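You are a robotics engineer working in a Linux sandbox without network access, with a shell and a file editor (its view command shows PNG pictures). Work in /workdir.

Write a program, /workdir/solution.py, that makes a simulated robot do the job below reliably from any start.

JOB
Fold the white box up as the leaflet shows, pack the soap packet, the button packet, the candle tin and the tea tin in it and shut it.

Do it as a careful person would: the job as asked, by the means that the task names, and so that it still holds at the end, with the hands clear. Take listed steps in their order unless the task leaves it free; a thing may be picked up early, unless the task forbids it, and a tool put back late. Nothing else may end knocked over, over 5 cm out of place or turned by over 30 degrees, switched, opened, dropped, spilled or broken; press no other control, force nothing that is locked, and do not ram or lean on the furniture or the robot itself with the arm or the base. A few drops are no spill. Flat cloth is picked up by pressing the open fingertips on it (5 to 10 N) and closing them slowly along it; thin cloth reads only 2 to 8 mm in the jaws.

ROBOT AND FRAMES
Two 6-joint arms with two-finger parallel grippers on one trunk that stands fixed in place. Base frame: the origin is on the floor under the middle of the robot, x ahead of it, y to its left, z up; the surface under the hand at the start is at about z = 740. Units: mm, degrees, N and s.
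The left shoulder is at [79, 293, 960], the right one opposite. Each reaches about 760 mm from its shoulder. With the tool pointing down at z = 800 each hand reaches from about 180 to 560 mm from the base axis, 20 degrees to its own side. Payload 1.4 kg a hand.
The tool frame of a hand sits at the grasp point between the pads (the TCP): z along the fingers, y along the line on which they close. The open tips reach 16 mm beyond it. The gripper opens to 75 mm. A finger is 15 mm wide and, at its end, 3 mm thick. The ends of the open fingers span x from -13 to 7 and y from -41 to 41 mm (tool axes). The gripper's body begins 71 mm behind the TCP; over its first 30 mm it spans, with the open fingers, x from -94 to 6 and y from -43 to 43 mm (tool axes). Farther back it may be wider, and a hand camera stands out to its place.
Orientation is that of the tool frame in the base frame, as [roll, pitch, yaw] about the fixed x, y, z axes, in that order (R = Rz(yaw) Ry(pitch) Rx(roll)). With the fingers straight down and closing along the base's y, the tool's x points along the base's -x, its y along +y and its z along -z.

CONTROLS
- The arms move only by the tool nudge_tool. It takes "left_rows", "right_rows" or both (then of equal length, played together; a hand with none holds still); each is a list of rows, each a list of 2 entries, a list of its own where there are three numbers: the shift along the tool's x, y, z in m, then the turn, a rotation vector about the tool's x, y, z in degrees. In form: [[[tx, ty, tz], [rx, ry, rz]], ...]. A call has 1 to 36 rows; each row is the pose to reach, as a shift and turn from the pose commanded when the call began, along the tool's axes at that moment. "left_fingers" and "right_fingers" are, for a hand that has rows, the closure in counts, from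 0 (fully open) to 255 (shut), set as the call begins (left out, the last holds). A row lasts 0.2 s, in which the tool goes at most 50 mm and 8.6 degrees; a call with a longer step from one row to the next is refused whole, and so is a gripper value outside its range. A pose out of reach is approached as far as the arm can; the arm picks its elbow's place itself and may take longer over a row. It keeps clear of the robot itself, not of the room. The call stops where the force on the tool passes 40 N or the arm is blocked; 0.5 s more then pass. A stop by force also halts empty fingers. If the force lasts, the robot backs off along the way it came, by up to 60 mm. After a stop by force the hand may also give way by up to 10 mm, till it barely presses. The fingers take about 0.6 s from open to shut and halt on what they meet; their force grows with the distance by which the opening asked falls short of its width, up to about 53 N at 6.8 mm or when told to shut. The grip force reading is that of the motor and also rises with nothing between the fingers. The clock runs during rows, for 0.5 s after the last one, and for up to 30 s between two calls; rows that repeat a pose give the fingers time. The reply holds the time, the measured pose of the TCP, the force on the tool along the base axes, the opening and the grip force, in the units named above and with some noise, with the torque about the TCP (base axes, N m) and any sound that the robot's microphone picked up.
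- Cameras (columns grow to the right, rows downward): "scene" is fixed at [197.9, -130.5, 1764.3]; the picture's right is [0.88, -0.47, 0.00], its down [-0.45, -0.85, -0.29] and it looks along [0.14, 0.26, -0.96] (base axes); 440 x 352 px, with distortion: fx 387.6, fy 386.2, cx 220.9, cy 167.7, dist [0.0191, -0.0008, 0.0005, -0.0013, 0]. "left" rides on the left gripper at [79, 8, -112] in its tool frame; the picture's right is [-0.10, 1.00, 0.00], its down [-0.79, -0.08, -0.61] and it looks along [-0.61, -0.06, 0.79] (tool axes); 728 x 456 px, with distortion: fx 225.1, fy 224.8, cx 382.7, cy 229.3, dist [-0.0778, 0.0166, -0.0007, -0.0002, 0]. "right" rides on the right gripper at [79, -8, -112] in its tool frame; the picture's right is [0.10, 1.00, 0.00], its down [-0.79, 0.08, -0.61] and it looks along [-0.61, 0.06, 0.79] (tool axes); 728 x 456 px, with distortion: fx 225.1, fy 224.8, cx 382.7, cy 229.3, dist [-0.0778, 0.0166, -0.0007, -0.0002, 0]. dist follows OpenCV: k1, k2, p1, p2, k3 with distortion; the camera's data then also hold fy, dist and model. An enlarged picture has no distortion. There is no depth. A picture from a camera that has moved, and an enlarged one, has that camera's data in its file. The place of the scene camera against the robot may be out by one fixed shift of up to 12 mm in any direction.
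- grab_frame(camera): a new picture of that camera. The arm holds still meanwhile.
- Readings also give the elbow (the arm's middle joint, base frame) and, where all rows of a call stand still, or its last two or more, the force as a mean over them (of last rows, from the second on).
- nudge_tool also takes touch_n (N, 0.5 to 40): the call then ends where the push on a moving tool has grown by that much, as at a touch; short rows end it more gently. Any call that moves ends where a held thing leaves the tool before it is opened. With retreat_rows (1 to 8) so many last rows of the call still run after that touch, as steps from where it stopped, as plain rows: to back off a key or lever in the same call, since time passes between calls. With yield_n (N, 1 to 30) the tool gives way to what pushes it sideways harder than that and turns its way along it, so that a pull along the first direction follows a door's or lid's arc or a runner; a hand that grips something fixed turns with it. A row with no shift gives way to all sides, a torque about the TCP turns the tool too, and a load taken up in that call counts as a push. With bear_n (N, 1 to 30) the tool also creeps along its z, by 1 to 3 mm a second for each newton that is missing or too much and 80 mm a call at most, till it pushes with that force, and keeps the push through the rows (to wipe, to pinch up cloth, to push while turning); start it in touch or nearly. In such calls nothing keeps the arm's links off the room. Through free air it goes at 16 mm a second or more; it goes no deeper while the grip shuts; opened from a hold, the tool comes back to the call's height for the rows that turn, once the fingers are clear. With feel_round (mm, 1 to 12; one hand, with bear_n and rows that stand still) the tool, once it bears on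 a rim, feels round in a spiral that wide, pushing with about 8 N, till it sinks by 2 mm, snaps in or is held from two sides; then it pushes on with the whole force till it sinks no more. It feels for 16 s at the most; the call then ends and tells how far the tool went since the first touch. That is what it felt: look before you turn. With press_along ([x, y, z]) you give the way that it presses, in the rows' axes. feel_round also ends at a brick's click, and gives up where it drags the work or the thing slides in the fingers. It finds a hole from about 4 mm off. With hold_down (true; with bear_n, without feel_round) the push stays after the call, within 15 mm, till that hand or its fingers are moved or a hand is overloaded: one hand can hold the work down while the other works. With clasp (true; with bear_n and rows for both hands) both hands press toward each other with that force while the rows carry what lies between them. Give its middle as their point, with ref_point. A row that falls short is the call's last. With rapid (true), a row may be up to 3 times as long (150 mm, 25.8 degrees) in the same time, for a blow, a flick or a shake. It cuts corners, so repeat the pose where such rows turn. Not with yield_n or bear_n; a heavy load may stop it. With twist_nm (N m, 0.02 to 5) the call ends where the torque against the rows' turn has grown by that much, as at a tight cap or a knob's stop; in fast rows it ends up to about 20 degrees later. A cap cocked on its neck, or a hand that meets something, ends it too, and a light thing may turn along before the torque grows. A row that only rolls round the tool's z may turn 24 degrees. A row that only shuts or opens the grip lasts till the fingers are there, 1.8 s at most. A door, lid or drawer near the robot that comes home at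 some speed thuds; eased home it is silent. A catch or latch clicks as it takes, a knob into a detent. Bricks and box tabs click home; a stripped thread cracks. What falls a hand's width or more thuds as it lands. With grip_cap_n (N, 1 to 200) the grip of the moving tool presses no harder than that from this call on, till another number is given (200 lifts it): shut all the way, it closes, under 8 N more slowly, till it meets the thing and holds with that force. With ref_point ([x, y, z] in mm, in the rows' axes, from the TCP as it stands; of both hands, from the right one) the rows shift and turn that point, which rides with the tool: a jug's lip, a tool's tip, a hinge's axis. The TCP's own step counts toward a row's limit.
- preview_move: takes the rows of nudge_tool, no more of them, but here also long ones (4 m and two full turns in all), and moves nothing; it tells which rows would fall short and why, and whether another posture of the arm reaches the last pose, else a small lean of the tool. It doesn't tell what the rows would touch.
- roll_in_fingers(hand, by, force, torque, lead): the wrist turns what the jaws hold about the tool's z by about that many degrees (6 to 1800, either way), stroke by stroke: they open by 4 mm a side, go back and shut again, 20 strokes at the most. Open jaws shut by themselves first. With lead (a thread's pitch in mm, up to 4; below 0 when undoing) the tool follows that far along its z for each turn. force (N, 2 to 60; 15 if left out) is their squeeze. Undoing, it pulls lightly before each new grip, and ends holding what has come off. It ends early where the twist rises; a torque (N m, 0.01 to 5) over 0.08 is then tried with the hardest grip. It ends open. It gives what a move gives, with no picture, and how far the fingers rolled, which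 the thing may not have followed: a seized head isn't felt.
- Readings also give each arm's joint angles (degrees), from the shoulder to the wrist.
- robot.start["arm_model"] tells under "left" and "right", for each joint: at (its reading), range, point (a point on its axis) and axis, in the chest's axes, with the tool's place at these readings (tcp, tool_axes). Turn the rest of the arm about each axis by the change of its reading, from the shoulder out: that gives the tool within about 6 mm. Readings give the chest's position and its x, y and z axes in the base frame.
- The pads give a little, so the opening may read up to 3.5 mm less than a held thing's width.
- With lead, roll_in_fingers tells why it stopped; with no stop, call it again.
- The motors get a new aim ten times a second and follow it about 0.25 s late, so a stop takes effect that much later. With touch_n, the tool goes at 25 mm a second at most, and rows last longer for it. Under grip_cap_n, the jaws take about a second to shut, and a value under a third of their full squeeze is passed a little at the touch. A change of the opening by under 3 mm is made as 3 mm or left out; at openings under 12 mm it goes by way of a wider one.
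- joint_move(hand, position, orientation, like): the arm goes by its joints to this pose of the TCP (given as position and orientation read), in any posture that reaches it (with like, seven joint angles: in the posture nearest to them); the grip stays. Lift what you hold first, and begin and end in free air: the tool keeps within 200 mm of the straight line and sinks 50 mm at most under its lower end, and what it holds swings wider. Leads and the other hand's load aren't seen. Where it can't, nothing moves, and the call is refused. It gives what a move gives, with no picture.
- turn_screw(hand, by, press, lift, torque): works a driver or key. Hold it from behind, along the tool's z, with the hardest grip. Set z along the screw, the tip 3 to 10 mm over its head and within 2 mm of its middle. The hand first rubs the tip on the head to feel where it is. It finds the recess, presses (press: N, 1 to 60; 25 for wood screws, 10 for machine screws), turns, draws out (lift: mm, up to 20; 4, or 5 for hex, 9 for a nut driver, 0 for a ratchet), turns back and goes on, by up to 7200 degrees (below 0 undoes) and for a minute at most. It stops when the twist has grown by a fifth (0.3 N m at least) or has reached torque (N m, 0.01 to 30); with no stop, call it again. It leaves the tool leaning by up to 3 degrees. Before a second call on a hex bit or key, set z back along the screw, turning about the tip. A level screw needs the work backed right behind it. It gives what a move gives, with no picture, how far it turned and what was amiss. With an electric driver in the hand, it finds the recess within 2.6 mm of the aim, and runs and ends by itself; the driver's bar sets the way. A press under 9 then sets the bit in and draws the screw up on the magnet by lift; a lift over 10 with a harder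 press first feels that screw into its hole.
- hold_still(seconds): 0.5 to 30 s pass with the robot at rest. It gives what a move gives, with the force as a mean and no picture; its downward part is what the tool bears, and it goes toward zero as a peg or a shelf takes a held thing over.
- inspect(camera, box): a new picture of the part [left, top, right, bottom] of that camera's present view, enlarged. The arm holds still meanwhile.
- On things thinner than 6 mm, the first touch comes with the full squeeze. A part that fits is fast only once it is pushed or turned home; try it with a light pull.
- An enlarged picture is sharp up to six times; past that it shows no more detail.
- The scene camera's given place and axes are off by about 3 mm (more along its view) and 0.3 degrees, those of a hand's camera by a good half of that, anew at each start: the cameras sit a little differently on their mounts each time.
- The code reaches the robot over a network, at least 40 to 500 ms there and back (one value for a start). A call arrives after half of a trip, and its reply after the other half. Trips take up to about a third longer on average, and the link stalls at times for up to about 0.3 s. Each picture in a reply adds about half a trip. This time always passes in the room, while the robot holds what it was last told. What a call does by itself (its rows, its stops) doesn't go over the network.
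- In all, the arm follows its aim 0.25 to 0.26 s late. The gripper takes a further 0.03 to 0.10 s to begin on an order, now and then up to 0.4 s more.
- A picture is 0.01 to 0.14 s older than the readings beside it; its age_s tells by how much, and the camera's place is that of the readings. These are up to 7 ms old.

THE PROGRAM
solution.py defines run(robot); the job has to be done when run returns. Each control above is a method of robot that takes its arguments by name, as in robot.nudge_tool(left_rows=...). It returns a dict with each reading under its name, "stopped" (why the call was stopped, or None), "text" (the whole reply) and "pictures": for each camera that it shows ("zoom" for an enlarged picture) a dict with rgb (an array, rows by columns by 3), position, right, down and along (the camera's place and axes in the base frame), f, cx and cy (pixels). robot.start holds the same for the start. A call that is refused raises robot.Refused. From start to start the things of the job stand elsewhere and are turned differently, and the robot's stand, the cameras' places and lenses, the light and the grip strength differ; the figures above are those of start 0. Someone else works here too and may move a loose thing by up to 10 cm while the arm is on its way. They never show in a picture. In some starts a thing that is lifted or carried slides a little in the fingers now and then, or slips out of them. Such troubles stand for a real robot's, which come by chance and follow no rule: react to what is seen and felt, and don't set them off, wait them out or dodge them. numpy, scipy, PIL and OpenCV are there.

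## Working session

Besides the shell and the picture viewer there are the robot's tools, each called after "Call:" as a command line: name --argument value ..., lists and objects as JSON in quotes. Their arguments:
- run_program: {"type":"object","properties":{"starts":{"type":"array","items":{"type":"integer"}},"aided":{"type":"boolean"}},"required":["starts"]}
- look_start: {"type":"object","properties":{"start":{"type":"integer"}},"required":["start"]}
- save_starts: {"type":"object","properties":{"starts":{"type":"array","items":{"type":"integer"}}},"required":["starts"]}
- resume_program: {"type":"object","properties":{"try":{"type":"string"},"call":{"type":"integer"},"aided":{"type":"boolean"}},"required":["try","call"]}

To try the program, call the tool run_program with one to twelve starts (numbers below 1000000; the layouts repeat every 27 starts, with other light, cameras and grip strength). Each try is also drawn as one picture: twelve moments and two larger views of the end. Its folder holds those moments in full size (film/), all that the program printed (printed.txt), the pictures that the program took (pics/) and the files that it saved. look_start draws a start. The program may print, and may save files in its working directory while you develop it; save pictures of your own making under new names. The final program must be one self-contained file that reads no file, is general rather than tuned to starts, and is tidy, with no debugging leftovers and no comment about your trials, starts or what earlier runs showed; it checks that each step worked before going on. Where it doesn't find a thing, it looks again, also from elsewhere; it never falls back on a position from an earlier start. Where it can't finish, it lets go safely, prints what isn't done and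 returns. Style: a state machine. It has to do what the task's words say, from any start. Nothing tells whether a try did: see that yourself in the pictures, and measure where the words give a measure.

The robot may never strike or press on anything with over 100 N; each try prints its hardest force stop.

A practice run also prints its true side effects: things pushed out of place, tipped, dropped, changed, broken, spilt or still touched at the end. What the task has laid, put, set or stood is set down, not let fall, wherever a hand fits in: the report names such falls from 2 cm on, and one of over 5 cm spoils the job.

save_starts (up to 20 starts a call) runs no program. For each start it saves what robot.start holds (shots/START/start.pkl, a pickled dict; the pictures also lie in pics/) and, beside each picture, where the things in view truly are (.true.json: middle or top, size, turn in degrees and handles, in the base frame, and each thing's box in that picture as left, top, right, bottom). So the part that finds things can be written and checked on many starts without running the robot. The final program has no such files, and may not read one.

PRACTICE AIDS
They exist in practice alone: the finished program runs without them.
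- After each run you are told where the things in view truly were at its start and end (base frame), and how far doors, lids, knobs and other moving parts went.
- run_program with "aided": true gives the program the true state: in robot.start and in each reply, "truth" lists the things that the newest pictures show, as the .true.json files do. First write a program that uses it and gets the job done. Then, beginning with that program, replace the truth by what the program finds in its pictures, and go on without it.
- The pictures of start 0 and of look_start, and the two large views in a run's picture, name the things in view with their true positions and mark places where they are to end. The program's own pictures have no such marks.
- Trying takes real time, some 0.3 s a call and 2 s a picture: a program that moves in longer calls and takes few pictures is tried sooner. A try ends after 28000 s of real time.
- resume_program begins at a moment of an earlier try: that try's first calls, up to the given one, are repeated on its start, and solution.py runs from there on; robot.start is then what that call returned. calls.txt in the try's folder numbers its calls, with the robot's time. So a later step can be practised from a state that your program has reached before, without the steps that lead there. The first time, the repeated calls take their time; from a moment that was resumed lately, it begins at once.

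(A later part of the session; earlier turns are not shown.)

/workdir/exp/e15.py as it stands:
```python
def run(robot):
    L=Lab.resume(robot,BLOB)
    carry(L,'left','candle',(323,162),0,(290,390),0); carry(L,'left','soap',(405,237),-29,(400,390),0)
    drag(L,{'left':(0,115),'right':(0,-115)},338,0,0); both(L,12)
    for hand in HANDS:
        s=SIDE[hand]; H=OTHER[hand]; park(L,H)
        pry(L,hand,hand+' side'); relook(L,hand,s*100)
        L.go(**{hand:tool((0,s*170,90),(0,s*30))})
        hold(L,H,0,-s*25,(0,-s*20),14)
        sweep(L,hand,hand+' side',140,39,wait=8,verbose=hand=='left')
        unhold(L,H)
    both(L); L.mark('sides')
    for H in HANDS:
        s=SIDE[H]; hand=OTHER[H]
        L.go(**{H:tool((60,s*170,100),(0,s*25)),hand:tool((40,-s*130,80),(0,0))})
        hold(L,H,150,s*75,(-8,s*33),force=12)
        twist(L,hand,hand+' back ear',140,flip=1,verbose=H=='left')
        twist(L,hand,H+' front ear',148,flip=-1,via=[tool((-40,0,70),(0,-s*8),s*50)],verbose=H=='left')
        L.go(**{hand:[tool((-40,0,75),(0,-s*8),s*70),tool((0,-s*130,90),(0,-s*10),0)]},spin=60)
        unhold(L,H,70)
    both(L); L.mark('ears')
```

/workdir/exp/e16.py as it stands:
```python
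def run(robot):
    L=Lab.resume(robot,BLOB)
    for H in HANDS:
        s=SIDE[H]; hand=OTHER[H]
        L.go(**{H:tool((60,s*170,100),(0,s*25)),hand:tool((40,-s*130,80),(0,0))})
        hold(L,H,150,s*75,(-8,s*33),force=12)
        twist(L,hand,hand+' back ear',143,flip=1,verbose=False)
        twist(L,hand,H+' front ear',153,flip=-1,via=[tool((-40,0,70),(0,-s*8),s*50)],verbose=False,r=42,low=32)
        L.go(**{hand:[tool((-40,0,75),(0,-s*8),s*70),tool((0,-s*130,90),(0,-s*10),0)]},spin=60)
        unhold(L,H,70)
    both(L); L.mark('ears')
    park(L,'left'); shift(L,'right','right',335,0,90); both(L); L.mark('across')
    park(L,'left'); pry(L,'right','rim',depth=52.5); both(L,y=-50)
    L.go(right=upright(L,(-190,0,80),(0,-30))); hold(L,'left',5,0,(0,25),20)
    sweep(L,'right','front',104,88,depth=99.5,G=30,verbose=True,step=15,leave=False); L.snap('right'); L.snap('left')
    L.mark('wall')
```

```bash
cd /workdir && ls && wc -l src/*.py exp/lab.py exp/e15.py exp/e16.py tools/*
```

```text
exp
pics
runs
shots
solution.py
src
start0
tools
  152 src/arm.py
   48 src/base0.py
   33 src/devrig.py
   37 src/fold.py
  107 src/geom.py
  141 src/model.py
  132 src/track.py
  121 src/view.py
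  211 exp/lab.py
   21 exp/e15.py
   16 exp/e16.py
    6 tools/clash.py
   23 tools/dev.py
   24 tools/dry.py
    3 tools/head.sh
    6 tools/mk.py
   12 tools/mont.py
 1093 total
```

```bash
cd /workdir && cat src/geom.py src/model.py src/arm.py
```

```text
import numpy as np
import cv2
from scipy.spatial.transform import Rotation

HANDS = ('left', 'right')
SIDE = {'left': 1.0, 'right': -1.0}
X, Y, Z = np.eye(3)
DOWN = np.diag([-1.0, 1.0, -1.0])       # fingers straight down, closing along y


# ---------------------------------------------------------------- geometry

def unit(v):
    v = np.asarray(v, float)
    return v / np.linalg.norm(v)


def turn(vector):
    """Rotation matrix of a rotation vector in degrees."""
    return cv2.Rodrigues(np.radians(np.asarray(vector, float)))[0]


def turn_of(R):
    """Rotation vector in degrees of a rotation matrix."""
    return np.degrees(Rotation.from_matrix(R[:3, :3]).as_rotvec())


def pose(p, R=np.eye(3)):
    T = np.eye(4)
    T[:3, :3], T[:3, 3] = R, p
    return T


def inverse(T):
    return pose(-T[:3, :3].T @ T[:3, 3], T[:3, :3].T)


def apply(T, points):
    return np.asarray(points, float) @ T[:3, :3].T + T[:3, 3]


def about(point, vector):
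    """The motion that turns about a point by a rotation vector."""
    R = turn(vector)
    return pose(point - R @ np.asarray(point, float), R)


def blend(A, B, t):
    return pose(A[:3, 3] + t * (B[:3, 3] - A[:3, 3]), turn(t * turn_of(B[:3, :3] @ A[:3, :3].T)) @ A[:3, :3])


def difference(A, B):
    """Shift (mm) and turn (degrees) that lead from pose B to pose A."""
    return np.r_[A[:3, 3] - B[:3, 3], turn_of(A[:3, :3] @ B[:3, :3].T)]


def moved(T, d):
    return pose(T[:3, 3] + d[:3], turn(d[3:]) @ T[:3, :3])


def wrap(angle):
    return (angle + 180.0) % 360.0 - 180.0


class Kinematics:
    """The six joints of one arm."""

    def __init__(self, start, hand):
        model = start['arm_model'][hand]
        self.used = [i for i, axis in enumerate(model['axis']) if np.any(axis)]
        chest = pose(np.round(start['chest position']), np.array(start['chest axes']).T)
        self.at = np.array(model['at'])[self.used]
        self.low, self.high = np.array(model['range'])[self.used].T
        self.points = apply(chest, np.array(model['point'])[self.used])
        self.axes = np.array([unit(chest[:3, :3] @ model['axis'][i]) for i in self.used])
        self.tool = chest @ pose(model['tcp'], Rotation.from_matrix(np.array(model['tool_axes']).T).as_matrix())

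    def chain(self, q):
        """Tool pose, and point and axis of every joint."""
        T, points, axes = np.eye(4), [], []
        for point, axis, angle in zip(self.points, self.axes, q - self.at):
            points.append(apply(T, point))
            axes.append(T[:3, :3] @ axis)
            T = T @ about(point, axis * angle)
        return T @ self.tool, np.array(points), np.array(axes)

    def jacobian(self, q):
        """Tool pose, and its shift (mm) and turn (degrees) for a degree of each joint."""
        T, points, axes = self.chain(q)
        return T, np.vstack([np.radians(np.cross(axes, T[:3, 3] - points)).T, axes.T])

    def solve(self, goal, q):
        """Joint angles for a pose, found from q on, and the room (degrees) left to the nearest joint's end."""
        q = np.array(q, float)
        weight = np.array([1, 1, 1, 3, 3, 3.0])
        for _ in range(40):
            T, J = self.jacobian(q)
            error = difference(goal, T) * weight
            if np.abs(error).max() < 0.02:
                return q, min((q - self.low).min(), (self.high - q).min())
            J = J * weight[:, None]
            step = np.linalg.solve(J.T @ J + 0.01 * np.eye(6), J.T @ error)
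            q += step * min(1.0, 20.0 / np.abs(step).max())
        return q, -99.0


CUBE = np.array([(x, y, z) for x in (-1, 1) for y in (-1, 1) for z in (-1, 1)], float)


# ---------------------------------------------------------------- the box
# Box frame: origin under the middle of the floor, u toward the lid, v to the left, w up.

CARD = 2.8


def _both(half):
    return half + [(u, -v) for u, v in reversed(half)]


def _panels():
    """name: (parent, point on the crease, its axis, outline on the flat blank)."""
    panels = {
        'floor': (None, (0, 0), Z, _both([(69, 96.5), (-69.2, 96.5)])),
        'front': ('floor', (-69.2, 0), Y, _both([(-69.2, 97), (-75, 98.4), (-116.2, 98.4)])),
        'rim': ('front', (-116.2, 0), Y, _both([(-116.2, 94.4), (-123, 94)])),
        'inner': ('rim', (-123, 0), Y, _both([(-123, 94), (-168.7, 91), (-168.7, 69.5), (-171.6, 67.5),
                                              (-171.6, 37.5), (-168.7, 35.5)])),
        'back': ('floor', (69, 0), -Y, _both([(116.2, 97), (69, 97)])),
        'lid': ('back', (116.2, 0), -Y, _both([(244.3, 93.3), (116.2, 93.3)])),
        'flap': ('lid', (244.3, 0), -Y, _both([(284.1, 75.9), (244.3, 87.6)])),
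    }
    for hand in HANDS:
        s = SIDE[hand]
        for name, parent, point, axis, outline in (
                ('side', 'floor', (0, 96.5), s * X, [(66.2, 96.5), (66.2, 143.8), (-66.2, 143.8), (-66.2, 96.5)]),
                ('front ear', hand + ' side', (-65.7, 120), Y,
                 [(-66.2, 100), (-66.2, 142.1), (-105.9, 142.1), (-126.1, 132.1), (-126.1, 100)]),
                ('back ear', hand + ' side', (65.7, 120), -Y,
                 [(120.9, 100), (120.9, 132.1), (100.9, 142.1), (66.2, 142.1), (66.2, 100)]),
                ('wing', 'lid', (180, 92.2), s * X,
                 [(238.7, 93.3), (223.5, 131.4), (166.2, 131.4), (150.9, 124), (138.5, 116), (130.1, 108.4),
                  (124.7, 100.3), (123.1, 93.3)])):
            panels[hand + ' ' + name] = (parent, (point[0], s * point[1]), axis, [(u, s * v) for u, v in outline])
    return panels


PANELS = _panels()
CREASES = [name for name in PANELS if name != 'floor']
SLOTS = [[(-64.8, s * 35), (-60.3, s * 35), (-60.3, s * 71.7), (-64.8, s * 71.7)] for s in (1, -1)]


def _counterclockwise(outline):
    outline = np.array(outline, np.float32)
    return outline if cv2.contourArea(outline, True) > 0 else outline[::-1]


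def _inside(outline, points):
    """Which of the points (n x 2) lie in the polygon."""
    a, b = outline[:, None], np.roll(outline, -1, 0)[:, None]
    x, y = points[:, 0], points[:, 1]
    crosses = (a[..., 1] > y) != (b[..., 1] > y)
    at = a[..., 0] + (y - a[..., 1]) * (b[..., 0] - a[..., 0]) / (b[..., 1] - a[..., 1] + 1e-9)
    return (crosses & (x < at)).sum(0) % 2 == 1


OUTLINES = {name: _counterclockwise(panel[3]).astype(float) for name, panel in PANELS.items()}


def _edge_samples(spacing=4.0):
    """Points along the panels' edges: panel, place, outward normal, and the crease that the edge is (or '')."""
    rows = []
    loops = list(OUTLINES.items()) + [('floor', _counterclockwise(slot)[::-1].astype(float)) for slot in SLOTS]
    for name, outline in loops:
        for a, b in zip(outline, np.roll(outline, -1, 0)):
            length = np.linalg.norm(b - a)
            if length < 4.0:
                continue
            out = np.array([b[1] - a[1], a[0] - b[0]]) / length
            n = max(1, int(length / spacing))
            for t in (np.arange(n) + 0.5) / n:
                p = a + t * (b - a)
                joined = [other for other, o in OUTLINES.items() if other != name and _inside(o, (p + 0.6 * out)[None])[0]]
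                crease = '' if not joined else joined[0] if PANELS[joined[0]][0] == name else name
                rows.append((name, p, out, crease))
    return [np.array(column) for column in zip(*rows)]


EDGE_PANEL, EDGE_POINT, EDGE_OUT, EDGE_CREASE = _edge_samples()
EDGE_INDEX = np.array([list(PANELS).index(name) for name in EDGE_PANEL])


class Box:
    """Where the box stands and how far each crease is folded."""

    def __init__(self, place, angles=None):
        self.place = place
        self.angles = dict.fromkeys(CREASES, 0.0) | (angles or {})

    def folded(self, angles):
        return Box(self.place, self.angles | angles)

    def frames(self):
        """For each panel, the motion that takes its points on the flat blank to the room."""
        frames = {'floor': self.place}
        for name in CREASES:
            parent, point, axis, _ = PANELS[name]
            frames[name] = frames[parent] @ about(np.array([*point, CARD / 2]), axis * self.angles[name])
        return frames

    def point(self, u, v, w=0.0, panel='floor'):
        return apply(self.frames()[panel], [u, v, w])

    def hits(self, origin, points):
        """For the rays from origin through points: the nearest panel's distance, with 1 at the points."""
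        nearest = np.full(len(points), np.inf)
        for name, frame in self.frames().items():
            back = inverse(frame)
            o, p = apply(back, origin), apply(back, points)
            t = (CARD / 2 - o[2]) / (p[:, 2] - o[2] + 1e-9)
            at = o[:2] + t[:, None] * (p[:, :2] - o[:2])
            hit = (t > 0) & _inside(OUTLINES[name], at)
            if name == 'floor':
                hit &= ~((np.abs(at[:, 0] + 62.5) < 2.3) & (np.abs(np.abs(at[:, 1]) - 53.3) < 18.4))
            nearest = np.where(hit, np.minimum(nearest, t), nearest)
        return nearest


# ---------------------------------------------------------------- the gripper

FINGER_SLICES = [(16, -4, 3), (-8, -27, 8), (-30, -47, 20), (-42, -63, 28), (-55, -94, 28), (-70, -94, 28)]


def gripper_parts(gap):
    """Convex parts of a hand (corners, tool frame)."""
    parts = []
    for s in (1, -1):
        rings = [[(x, s * (gap / 2 + y), z) for x in (7, back) for y in (0, thick)] for z, back, thick in FINGER_SLICES]
        parts += [np.array(a + b, float) for a, b in zip(rings, rings[1:])]
    for xs, ys, zs in (((-94, 8), (-46, 46), (-90, -60)), ((-82, -14), (-31, 31), (-150, -90))):
        parts.append(np.array([(x, y, z) for x in xs for y in ys for z in zs], float))
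    return parts


def bracket_parts():
    """The camera on its stalk, and the wrist's motors."""
    return [np.array([(x, y, z) for x in xs for y in ys for z in zs], float)
            for xs, ys, zs in (((-20, 75), (-13, 13), (-125, -113)), ((70, 102), (-20, 20), (-136, -104)),
                               ((-110, 22), (-66, 66), (-215, -135)))]


# ---------------------------------------------------------------- the arms

TIP = np.array([1.5, 0.0, 16.0])        # between the fingers' ends


class Failure(Exception):
    """A step of the job could not be done."""


class Arm(Kinematics):
    """One arm: what it reads, what it was told, and where its hand truly is."""

    BACKLASH = np.array([0.11, 0.0, 0.0, 0.05, 0.05, 0.03])
    STIFFNESS = np.radians([72.0, 72.0, 72.0, 10.5, 10.5, 7.0])     # N m for a degree

    def __init__(self, start, hand):
        super().__init__(start, hand)
        self.hand = hand
        self.offsets = np.zeros(6)          # degrees between the motors' readings and the links
        self.base = np.eye(4)               # how the arm's base stands against its model
        self.slack = np.zeros(6)            # where each link lies in its backlash
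        self.take(start)
        self.told, self.told_q = self.reading, self.q
        self.strain = np.zeros(6)           # degrees of the command that only serve to push

    def take(self, reply):
        angles = reply[self.hand + '_orientation']
        self.reading = pose(reply[self.hand + '_position'], Rotation.from_euler('xyz', angles, degrees=True).as_matrix())
        self.q = self.solve(self.reading, np.array(reply[self.hand + '_joint angles'])[self.used])[0]
        self.gap = reply[self.hand + '_finger_gap']
        self.force = np.array(reply[self.hand + '_wrist_force'])

    def sag(self, q):
        """Degrees that the joints give under the hand's weight."""
        T, points, axes = self.chain(q)
        lever = (apply(T, [-44, 0, -95]) - points) / 1000
        return np.einsum('ni,ni->n', axes, np.cross(lever, -10.0 * Z)) * [0, 0, 0.1, 0.45, 0.35, 0]

    def true_chain(self, q):
        """Like chain, for the motors' angles q, with all that is known of the arm's errors."""
        T, points, axes = self.chain(q + self.offsets + self.sag(q))
        return self.base @ T, apply(self.base, points), axes @ self.base[:3, :3].T

    @property
    def place(self):
        """Where the hand truly is."""
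        return self.true_chain(self.q + self.slack)[0]

    @property
    def aim(self):
        """Where the hand would truly be if it had followed its command."""
        return self.true_chain(self.told_q - self.strain)[0]

    def strain_for(self, q, force, tip):
        """How far the command must lie beyond q for a point of the tool to push with a force."""
        T, points, axes = self.true_chain(q)
        return np.einsum('ni,ni->n', axes, np.cross((apply(T, tip) - points) / 1000, force)) / self.STIFFNESS

    def push(self, tip=TIP):
        """The force with which a point of the tool pushes, from how far the joints lag behind their command."""
        slopes = np.array([self.strain_for(self.q, axis, tip) for axis in np.eye(3)]).T
        return np.linalg.lstsq(slopes, self.told_q - self.q, rcond=None)[0]

    def motors_for(self, goal, near):
        """The motors' angles that truly put the hand at goal, and the room left to the joints' ends."""
        links, room = self.solve(inverse(self.base) @ goal, near + self.offsets)
        q = links - self.offsets - self.sag(links)
        return q, min((q - self.low).min(), (self.high - q).min()) if room > -90 else room

    def played(self, rows):
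        """The arm has been told these motor angles."""
        for q, self.strain in rows:
            self.slack = np.clip(self.slack - 0.3 * (q + self.strain - self.told_q), -self.BACKLASH, self.BACKLASH)
            self.told_q = q + self.strain
        self.told = self.chain(self.told_q)[0]


class Rig:
    """Both arms. Paths are true poses of the hands in the base frame."""

    def __init__(self, robot):
        self.robot = robot
        self.arms = {hand: Arm(robot.start, hand) for hand in HANDS}
        self.reply = robot.start

    def take(self, reply):
        self.reply = reply
        for arm in self.arms.values():
            arm.take(reply)
        return reply

    def plan(self, paths, speed, spin, pushes):
        """Motor angles and strain for each row along the paths, which are played side by side, leg for leg."""
        legs = max(len(path) for path in paths.values())
        paths = {hand: [self.arms[hand].aim] + path + path[-1:] * (legs - len(path)) for hand, path in paths.items()}
        strains = {}
        for hand, path in paths.items():
            arm, forces = self.arms[hand], pushes.get(hand, (np.zeros(3), TIP))
            forces, tip, q = np.broadcast_to(forces[0], (legs, 3)), forces[1], arm.told_q - arm.strain
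            strains[hand] = [arm.strain]
            for goal, force in zip(path[1:], forces):
                q = arm.motors_for(goal, q)[0] if force.any() else q
                strains[hand].append(arm.strain_for(q, force, tip))
        clock = [0.0]
        for leg in range(legs):
            time = 0.01
            for hand, path in paths.items():
                d, more = difference(path[leg + 1], path[leg]), np.abs(strains[hand][leg + 1] - strains[hand][leg]).max()
                time = max(time, np.linalg.norm(d[:3]) / speed, np.linalg.norm(d[3:]) / min(spin, 39.0) + more / 10.0)
            clock.append(clock[-1] + time / 0.2)
            if clock[-1] - clock[-2] > 0.7:
                clock[-1] = np.ceil(clock[-1])
        rows = {hand: [(self.arms[hand].told_q - self.arms[hand].strain, None)] for hand in paths}
        for t in np.minimum(np.arange(1, np.ceil(clock[-1]) + 1), clock[-1]):
            leg = min(np.searchsorted(clock, t) - 1, legs - 1)
            part = (t - clock[leg]) / (clock[leg + 1] - clock[leg])
            for hand, path in paths.items():
                goal = blend(path[leg], path[leg + 1], part)
                q, room = self.arms[hand].motors_for(goal, rows[hand][-1][0])
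                if room < 1.5:
                    raise Failure(f'the {hand} hand cannot reach {goal[:3, 3].round()} (joints {q.round()})')
                rows[hand].append((q, (1 - part) * strains[hand][leg] + part * strains[hand][leg + 1]))
        return {hand: qs[1:] for hand, qs in rows.items()}

    def move(self, paths, speed=150.0, spin=35.0, gaps=None, dwell=0, pushes=None, **options):
        """Move the hands through their poses (mm/s, degrees/s); gaps are the openings (mm) to set at the beginning."""
        paths = {hand: path if isinstance(path, list) else [path] for hand, path in paths.items()}
        for hand, gap in (gaps or {}).items():
            paths.setdefault(hand, [self.arms[hand].aim])
            options[hand + '_fingers'] = int(round(np.clip(255 * (1 - gap / 75), 0, 255)))
        rows = {hand: qs + qs[-1:] * dwell for hand, qs in self.plan(paths, speed, spin, pushes or {}).items()}
        count = len(next(iter(rows.values())))
        for first in range(0, count, 36):
            for hand, qs in rows.items():
                arm = self.arms[hand]
                steps = [inverse(arm.told) @ arm.chain(q + strain)[0] for q, strain in qs[first:first + 36]]
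                options[hand + '_rows'] = [[(T[:3, 3] / 1000).tolist(), turn_of(T).tolist()] for T in steps]
            preview = self.robot.preview_move(**{key: value for key, value in options.items() if key.endswith('_rows')})
            if 'fall short' in preview['text']:
                raise Failure(preview['text'])
            self.take(self.robot.nudge_tool(**options))
            for hand, qs in rows.items():
                arm = self.arms[hand]
                arm.played([(arm.q, np.zeros(6))] if self.reply['stopped'] else qs[first:first + 36])
            if self.reply['stopped']:
                return self.reply['stopped']
        return None

    def grip(self, gaps, **options):
        return self.move({}, gaps=gaps, dwell=3, **options)
```

```bash
cd /workdir && cat src/view.py src/track.py src/fold.py src/devrig.py src/base0.py
```

```text
# ---------------------------------------------------------------- pictures

class View:
    """A picture with the pose of its camera (x right, y down, z along the view)."""

    def __init__(self, picture):
        self.rgb = picture['rgb']
        axes = np.array([picture['right'], picture['down'], picture['along']]).T
        self.told = pose(picture['position'], Rotation.from_matrix(axes).as_matrix())
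        self.place = self.told.copy()
        self.focal = np.array([picture['f'], picture.get('fy', picture['f'])])
        self.centre = np.array([picture['cx'], picture['cy']])
        self.dist = np.array(picture.get('dist', np.zeros(5)), float)
        self.grey = cv2.GaussianBlur(self.rgb.astype(np.float32).mean(2), (0, 0), 0.7)
        self.hidden = np.zeros(self.grey.shape, np.uint8)

    @property
    def eye(self):
        return self.place[:3, 3]

    def project(self, points, place=None):
        """Pixels of points; NaN for those behind the camera or far outside its view."""
        c = apply(inverse(self.place if place is None else place), points)
        z = np.where(c[..., 2] > 5.0, c[..., 2], np.nan)
        x, y = c[..., 0] / z, c[..., 1] / z
        r2 = x * x + y * y
        r2 = np.where(r2 < 9.0, r2, np.nan)
        k1, k2, p1, p2, k3 = self.dist
        radial = 1 + r2 * (k1 + r2 * (k2 + r2 * k3))
        bent = np.stack([x * radial + 2 * p1 * x * y + p2 * (r2 + 2 * x * x),
                         y * radial + p1 * (r2 + 2 * y * y) + 2 * p2 * x * y], -1)
        return bent * self.focal + self.centre - 0.5

    def rays(self, pixels):
        K = np.array([[self.focal[0], 0, self.centre[0] - 0.5], [0, self.focal[1], self.centre[1] - 0.5], [0, 0, 1]])
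        criteria = (cv2.TERM_CRITERIA_COUNT, 25, 0)
        flat = cv2.undistortPointsIter(np.asarray(pixels, float).reshape(-1, 1, 2), K, self.dist, None, None, criteria)[:, 0]
        return np.c_[flat, np.ones(len(flat))] @ self.place[:3, :3].T

    def on_level(self, pixels, height):
        rays = self.rays(pixels)
        return self.eye + rays * ((height - self.eye[2]) / rays[:, 2:])

    def sample(self, image, pixels, outside=np.nan):
        pixels = np.nan_to_num(pixels, nan=-99.0).astype(np.float32)
        return cv2.remap(image, pixels[..., 0], pixels[..., 1], cv2.INTER_LINEAR, borderValue=(outside,) * 4)

    def hide(self, tool, parts, margin):
        """Leave out the pixels that a hand covers, with a margin in mm."""
        for part in parts:
            middle = part.mean(0)
            corners = apply(tool, part + margin * np.sign(part - middle))
            t = np.linspace(0, 1, 5)[:, None, None, None]
            pixels = self.project((corners[:, None] * t + corners[None] * (1 - t)).reshape(-1, 3))
            pixels = pixels[np.isfinite(pixels[:, 0])]
            if len(pixels) > 2:
                cv2.fillConvexPoly(self.hidden, cv2.convexHull(np.round(pixels).astype(np.int32)), 1)


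def outline_points(box, view):
    """Edge samples that the camera should see: their index, their depth in the card, and whether card lies behind."""
    frames = np.array(list(box.frames()[name] for name in PANELS))[EDGE_INDEX]
    R = frames[:, :3, :3]
    middle = np.einsum('nij,nj->ni', R, np.c_[EDGE_POINT, np.full(len(R), CARD / 2)]) + frames[:, :3, 3]
    out = np.einsum('nij,nj->ni', R[:, :, :2], EDGE_OUT)
    to_eye = view.eye - middle
    depth = CARD / 2 * (1 + np.sign(np.einsum('ni,ni->n', R[:, :, 2], to_eye)))
    points = middle + R[:, :, 2] * (depth - CARD / 2)[:, None]
    along = np.cross(R[:, :, 2], out)
    across = np.cross(along, to_eye)
    across *= (np.sign(np.einsum('ni,ni->n', across, out)) / np.linalg.norm(across, axis=1))[:, None]
    beyond = box.hits(view.eye, points + 1.6 * across)
    distance = np.linalg.norm(to_eye, axis=1)
    bent = np.array([abs(box.angles[c]) > 35 if c else True for c in EDGE_CREASE])
    seen = bent & ((beyond - 1) * distance > 5.0) & ((box.hits(view.eye, points - 0.8 * across) - 1) * distance > -9.0)
    index = np.flatnonzero(seen)
    return index, depth[index], points[index], along[index], across[index], np.isfinite(beyond[index])


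def match_edges(box, view, reach, faint=False):
    """Look across each expected edge, up to reach pixels, for the step from card to what lies behind it."""
    index, depth, points, along, across, on_card = outline_points(box, view)
    pixels = view.project(points)
    keep = np.isfinite(pixels[:, 0]) & (faint | ~on_card)
    index, depth, points, along, across, on_card, pixels = (
        a[keep] for a in (index, depth, points, along, across, on_card, pixels))
    if not len(index):
        return dict(index=index, depth=depth, pixel=pixels, normal=pixels, expected=index)
    tangent = view.project(points + along) - pixels
    normal = np.c_[tangent[:, 1], -tangent[:, 0]]
    normal /= np.linalg.norm(normal, axis=1)[:, None] + 1e-9
    normal *= np.sign(np.einsum('ni,ni->n', normal, view.project(points + across) - pixels))[:, None]
    steps = np.arange(-reach - 2, reach + 2.01, 0.5)
    lines = pixels[:, None] + steps[None, :, None] * normal[:, None]
    level = np.log(view.sample(view.grey, lines) + 4.0)
    level[view.sample(view.hidden, lines, 1) > 0] = np.nan
    drop = np.nan_to_num(level[:, :-4] - level[:, 4:])
    drop = np.where(on_card[:, None], np.abs(drop), drop)
    steps = steps[2:-2]
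    peak = (drop[:, 1:-1] >= drop[:, :-2]) & (drop[:, 1:-1] > drop[:, 2:]) & (drop[:, :-2] != 0) & (drop[:, 2:] != 0)
    merit = np.minimum(drop[:, 1:-1], 0.25) * peak * (1 - 0.5 * (steps[1:-1] / (reach + 1)) ** 2)
    best = merit.argmax(1) + 1
    rows = np.arange(len(best))
    a, b, c = drop[rows, best - 1], drop[rows, best], drop[rows, best + 1]
    offset = steps[best] + 0.25 * (a - c) / np.minimum(a - 2 * b + c, -1e-6)
    free = np.isfinite(level[:, len(steps) // 2 - 1:len(steps) // 2 + 6]).all(1)
    good = (merit[rows, best - 1] > np.where(on_card, 0.04, 0.07)) & free
    return dict(index=index[good], depth=depth[good], pixel=(pixels + offset[:, None] * normal)[good],
                normal=normal[good], expected=index[free])


def edge_errors(box, view, match):
    """For each matched edge sample: its place, how far (pixels) the model lies from it, and that error's gradient."""
    frames = box.frames()
    frames = np.array([frames[name] for name in PANELS])[EDGE_INDEX[match['index']]]
    points = np.einsum('nij,nj->ni', frames[:, :3, :3], np.c_[EDGE_POINT[match['index']], match['depth']]) + frames[:, :3, 3]
    pixels = view.project(points + np.r_[np.zeros((1, 3)), 0.1 * np.eye(3)][:, None])
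    errors = np.nan_to_num(np.einsum('kni,ni->kn', pixels - match['pixel'], match['normal']))
    return points, errors[0], (errors[1:] - errors[0]).T / 0.1


# ---------------------------------------------------------------- following the box

ANCESTORS = np.array([[False] * len(CREASES)] * len(PANELS))
for _row, _name in enumerate(PANELS):
    while _name != 'floor':
        ANCESTORS[_row, CREASES.index(_name)] = True
        _name = PANELS[_name][0]


class Tracker:
    """Fits the box, the arms' errors and the cameras' mounts to pictures, and keeps how sure each of them is.

    The state's parts: the box's shift and turn, its creases, each arm's joint offsets, each camera's mount, each arm's base.
    """
    PLACE, FOLDS = slice(0, 6), slice(6, 6 + len(CREASES))
    JOINTS = {'left': slice(20, 26), 'right': slice(26, 32)}
    MOUNT = {'left': slice(32, 38), 'right': slice(38, 44), 'scene': slice(44, 50)}
    BASE = {'left': slice(50, 56), 'right': slice(56, 62)}
    SIZE = 62
    PLAY = np.array([0.05, 0.05, 0.05, 0.1, 0.1, 0.1])    # degrees of backlash, anew in every picture

    def __init__(self, rig, box):
        self.rig, self.box = rig, box
        self.mounts = {camera: np.eye(4) for camera in self.MOUNT}
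        hand_mount = [1.3, 1.3, 1.3, 0.15, 0.15, 0.15]
        joints, base = [1, 1, 1.5, 2.5, 2.5, 2.5], [8, 4, 3, 0.6, 0.8, 0.01]
        self.spread = np.diag(np.r_[15, 15, 1.0, 0.01, 0.01, 2, np.full(len(CREASES), 0.01), joints, joints,
                                    hand_mount, hand_mount, 7, 7, 7, 0.3, 0.3, 0.3, base, base] ** 2)

    def doubt(self, shift=0.0, spin=0.0, folds=None):
        """The box may have slid or turned, and its creases may have moved, by about so much."""
        self.spread[[0, 1, 5], [0, 1, 5]] += np.array([shift, shift, spin]) ** 2
        for name, degrees in (folds or {}).items():
            k = self.FOLDS.start + CREASES.index(name)
            self.spread[k, k] += degrees ** 2

    def shot(self, camera, picture):
        """A view that knows its camera, with the hands masked out."""
        view = View(picture)
        view.camera = camera
        if camera != 'scene':
            arm = self.rig.arms[camera]
            view.q, view.on_hand = arm.q + arm.slack, inverse(arm.reading) @ view.told
        self.seat(view, np.zeros(6))
        for hand, arm in self.rig.arms.items():
            if hand == camera:
                view.hide(arm.place, gripper_parts(arm.gap), 2.5)
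            else:
                view.hide(arm.place, gripper_parts(arm.gap) + bracket_parts(), 5.0)
                joints = arm.true_chain(arm.q)[1]
                for a, b in ((1, 2), (2, 3), (3, 4)):
                    for p in np.linspace(joints[a], joints[b], 6):
                        view.hide(pose(p), [42.0 * CUBE], 0.0)
        return view

    def seat(self, view, play):
        """Give a view its camera's true pose."""
        if view.camera == 'scene':
            view.place = view.told @ self.mounts['scene']
        else:
            arm = self.rig.arms[view.camera]
            view.tool, view.joints, view.axes = arm.true_chain(view.q + play)
            view.place = view.tool @ view.on_hand @ self.mounts[view.camera]

    def step(self, d):
        angles = {name: self.box.angles[name] + change for name, change in zip(CREASES, d[self.FOLDS])}
        self.box = Box(moved(self.box.place, d[self.PLACE]), angles)
        for hand, arm in self.rig.arms.items():
            arm.offsets = arm.offsets + d[self.JOINTS[hand]]
            shift, spin = d[self.BASE[hand]].reshape(2, 3)
            arm.base = pose(shift) @ about(arm.points[0], spin) @ arm.base
        for camera, part in self.MOUNT.items():
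            self.mounts[camera] = self.mounts[camera] @ moved(np.eye(4), d[part])

    def slopes(self, view, match):
        """The edges' errors, and how they change with the state and with the joints' play."""
        points, errors, gradient = edge_errors(self.box, view, match)

        def turning(centres, axes):
            return np.radians(np.einsum('nki,ki->nk', np.cross(points[:, None] - centres, gradient[:, None]), axes))

        J, play = np.zeros((len(errors), self.SIZE)), np.zeros((len(errors), 6))
        J[:, self.PLACE] = np.c_[gradient, turning(self.box.place[None, :3, 3], np.eye(3))]
        frames = self.box.frames()
        centres = np.array([apply(frames[name], [*PANELS[name][1], CARD / 2]) for name in CREASES])
        axes = np.array([frames[name][:3, :3] @ PANELS[name][2] for name in CREASES])
        J[:, self.FOLDS] = turning(centres, axes) * ANCESTORS[EDGE_INDEX[match['index']]]
        J[:, self.MOUNT[view.camera]] = -np.c_[gradient @ view.place[:3, :3], turning(view.eye[None], view.place[:3, :3].T)]
        if view.camera != 'scene':
            J[:, self.JOINTS[view.camera]] = play = -turning(view.joints, view.axes)
            J[:, self.BASE[view.camera]] = -np.c_[gradient, turning(view.joints[:1], np.eye(3))]
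        return errors, J, play

    def save(self):
        return self.box, self.spread.copy(), dict(self.mounts), [(arm.offsets, arm.base) for arm in self.rig.arms.values()]

    def restore(self, saved):
        self.box, self.spread, self.mounts = saved[0], saved[1].copy(), dict(saved[2])
        for arm, errors in zip(self.rig.arms.values(), saved[3]):
            arm.offsets, arm.base = errors

    def fit(self, views, reaches=(8, 5, 3, 2), faint=False):
        """Bring the state to what the views show. Gives the share of the expected edges that were found in place."""
        size = self.SIZE + 6 * len(views)
        prior = np.diag(np.r_[np.zeros(self.SIZE), np.tile(self.PLAY ** -2, len(views))])
        prior[:self.SIZE, :self.SIZE] = np.linalg.inv(self.spread)
        total = np.zeros(size)
        plays = total[self.SIZE:].reshape(-1, 6)
        for view, play in zip(views, plays):
            self.seat(view, play)
        for reach in reaches:
            matches = [match_edges(self.box, view, reach, faint) for view in views]
            for _ in range(3):
                H, g, fitting = prior.copy(), prior @ total, []
                for k, (view, match) in enumerate(zip(views, matches)):
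                    errors, J, play = self.slopes(view, match)
                    J = np.c_[J, np.zeros((len(J), 6 * k)), play, np.zeros((len(J), 6 * (len(views) - k - 1)))]
                    weight = 1 / (1 + (errors / (0.3 * reach)) ** 2) ** 2 / (0.2 + 0.3 * reach) ** 2
                    H += J.T @ (J * weight[:, None])
                    g += J.T @ (weight * errors)
                    fitting.append(match['index'][np.abs(errors) < 1.2])
                d = -np.linalg.solve(H, g)
                total += d
                self.step(d)
                for view, play in zip(views, plays):
                    self.seat(view, play)
        self.spread = np.linalg.inv(H)[:self.SIZE, :self.SIZE]
        self.found = np.bincount(EDGE_INDEX[np.concatenate(fitting)], minlength=len(PANELS))
        self.expected = np.bincount(EDGE_INDEX[np.concatenate([m['expected'] for m in matches])], minlength=len(PANELS))
        return self.found.sum() / max(self.expected.sum(), 30)


# ---------------------------------------------------------------- working on the box

def tool(p, lean=(0, 0), yaw=0.0, tip=TIP):
    """Hand pose with a point of the tool at p; lean moves the wrist toward +x and +y by so many degrees."""
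    R = turn([-lean[1], lean[0], 0]) @ turn([0, 0, yaw]) @ DOWN
    return pose(np.asarray(p, float) - R @ np.asarray(tip, float), R)


class Crease:
    """A crease in the box frame, with its panel's direction and the way that it goes at any angle."""

    def __init__(self, box, name):
        parent, point, axis, _ = PANELS[name]
        frame = inverse(box.place) @ box.frames()[parent]
        self.point, self.axis = apply(frame, [*point, CARD / 2]), frame[:3, :3] @ axis
        self.up = frame[:3, 2]
        self.out = np.cross(self.up, self.axis)
        flat = OUTLINES[name] - point
        self.depth = (flat @ np.cross(Z, axis)[:2]).max()
        self.length = np.ptp(flat @ axis[:2])

    def along(self, angle):
        return turn(self.axis * angle) @ self.out

    def onward(self, angle):
        return turn(self.axis * angle) @ self.up

    def at(self, angle, radius, behind=0.0):
        """A point on the panel's outer face, or so far behind it."""
        return self.point + radius * self.along(angle) - (CARD / 2 + behind) * self.onward(angle)

    def angle_of(self, point, behind=0.0):
        d = point - self.point
        x, y = d @ self.out, d @ self.up
        return (np.degrees(np.arctan2(y, x) + np.arcsin(min(1.0, (CARD / 2 + behind) / np.hypot(x, y)))) + 90) % 360 - 90


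# ---------------------------------------------------------------- development helpers
import pickle, base64
np.set_printoptions(precision=1, suppress=True, linewidth=200)
SHORT = {'wall top': 'rim', 'inner wall': 'inner', 'front wall': 'front', 'back wall': 'back', 'lid flap': 'flap',
         'left lid wing': 'left wing', 'right lid wing': 'right wing'}
def true_angles(truth):
    return {SHORT.get(t['name'][10:], t['name'][10:]): t['now'] for t in truth if 'now' in t and t['name'].startswith('white box')}
def true_place(truth):
    b = [t for t in truth if t['name'] == 'white box']
    return b[0] if b else None
def abbr(n): return ''.join(w[0] for w in n.split()).upper() if ' ' in n else n
class Counting:
    def __init__(s, robot, n=0):
        s.robot, s.n, s.start, s.Refused, s.truth, s.last = robot, n, robot.start, robot.Refused, robot.start.get('truth'), None
    def __getattr__(s, name):
        def call(**kw):
            s.n += 1
            r = getattr(s.robot, name)(**kw)
            if name != 'preview_move': s.truth = r.get('truth'); s.last = r
            return r
        return call

import io
class _P(pickle.Pickler):
    def persistent_id(self, o):
        return o.__name__ if isinstance(o, type) and globals().get(o.__name__) is o and o.__module__ in ('<run_path>', '__main__', 'builtins') and o.__name__[0].isupper() else None
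class _U(pickle.Unpickler):
    def persistent_load(self, name): return globals()[name]
def dump(o, fn):
    with open(fn, 'wb') as f: _P(f, 2).dump(o)
def load(data): return _U(io.BytesIO(data)).load()
import numpy as np, cv2, pickle
from scipy.spatial.transform import Rotation as Rot
np.set_printoptions(precision=1,suppress=True,linewidth=170)
def pose(p,R):
    T=np.eye(4); T[:3,:3]=R; T[:3,3]=p; return T
def rot(ax,deg): 
    ax=np.array({'x':[1,0,0],'y':[0,1,0],'z':[0,0,1]}[ax] if isinstance(ax,str) else ax,float)
    return Rot.from_rotvec(np.radians(deg)*ax/np.linalg.norm(ax)).as_matrix()
DOWN=np.diag([-1.,1,-1])
def read(r,h): return pose(r[h+'_position'],Rot.from_euler('xyz',r[h+'_orientation'],degrees=True).as_matrix())
def rv(R): return np.degrees(Rot.from_matrix(R).as_rotvec())
def between(A,B,t):
    return pose(A[:3,3]+t*(B[:3,3]-A[:3,3]),A[:3,:3]@Rot.from_rotvec(np.radians(rv(A[:3,:3].T@B[:3,:3]))*t).as_matrix())
class Rig:
    def __init__(s,robot):
        s.robot=robot; s.r=robot.start; s.cmd={h:read(s.r,h) for h in('left','right')}; s.log=[]
    def line(s,A,B,mm=30,deg=7):
        n=int(max(1,np.ceil(np.linalg.norm(B[:3,3]-A[:3,3])/mm),np.ceil(np.linalg.norm(rv(A[:3,:3].T@B[:3,:3]))/deg)))
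        return [between(A,B,(i+1)/n) for i in range(n)]
    def go(s,left=None,right=None,mm=30,deg=7,**kw):
        P={}
        for h,W in (('left',left),('right',right)):
            if W is None: continue
            if not isinstance(W,list): W=[W]
            A=s.cmd[h]; P[h]=[]
            for B in W: P[h]+=s.line(A,B,mm,deg); A=B
        n=max(len(v) for v in P.values())
        for h in P: P[h]+=[P[h][-1]]*(n-len(P[h]))
        for i in range(0,n,36):
            a={}
            for h in P:
                I=np.linalg.inv(s.cmd[h])
                a[h+'_rows']=[[((I@T)[:3,3]/1000).tolist(),rv((I@T)[:3,:3]).tolist()] for T in P[h][i:i+36]]
            s.r=s.robot.nudge_tool(**a,**kw)
            for h in P: s.cmd[h]=P[h][i:i+36][-1]
            s.log.append(dict(cmd=dict(s.cmd),r={k:v for k,v in s.r.items() if k!='pictures'}))
            if s.r['stopped']:
                print('STOP',s.r['stopped'])
                for h in P: s.cmd[h]=read(s.r,h)
                break
        for h in P:
            T=read(s.r,h); print(h,'cmd',s.cmd[h][:3,3],'err',T[:3,3]-s.cmd[h][:3,3],rv(T[:3,:3]@s.cmd[h][:3,:3].T),'F',s.r[h+'_wrist_force'],'q',s.r[h+'_joint angles'])
        return s.r
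    def scene_zoom(s,P,half):
        c=s.robot.start['pictures']['scene']; d=np.array(P)-c['position']; z=d@c['along']
        x,y=c['cx']+c['f']*(d@c['right'])/z,c['cy']+c['f']*(d@c['down'])/z; k=half*c['f']/z
        b=[max(0,x-k*1.25),max(0,y-k),min(440,x+k*1.25),min(352,y+k)]
        return s.robot.inspect(camera='scene',box=[int(v) for v in b])
```

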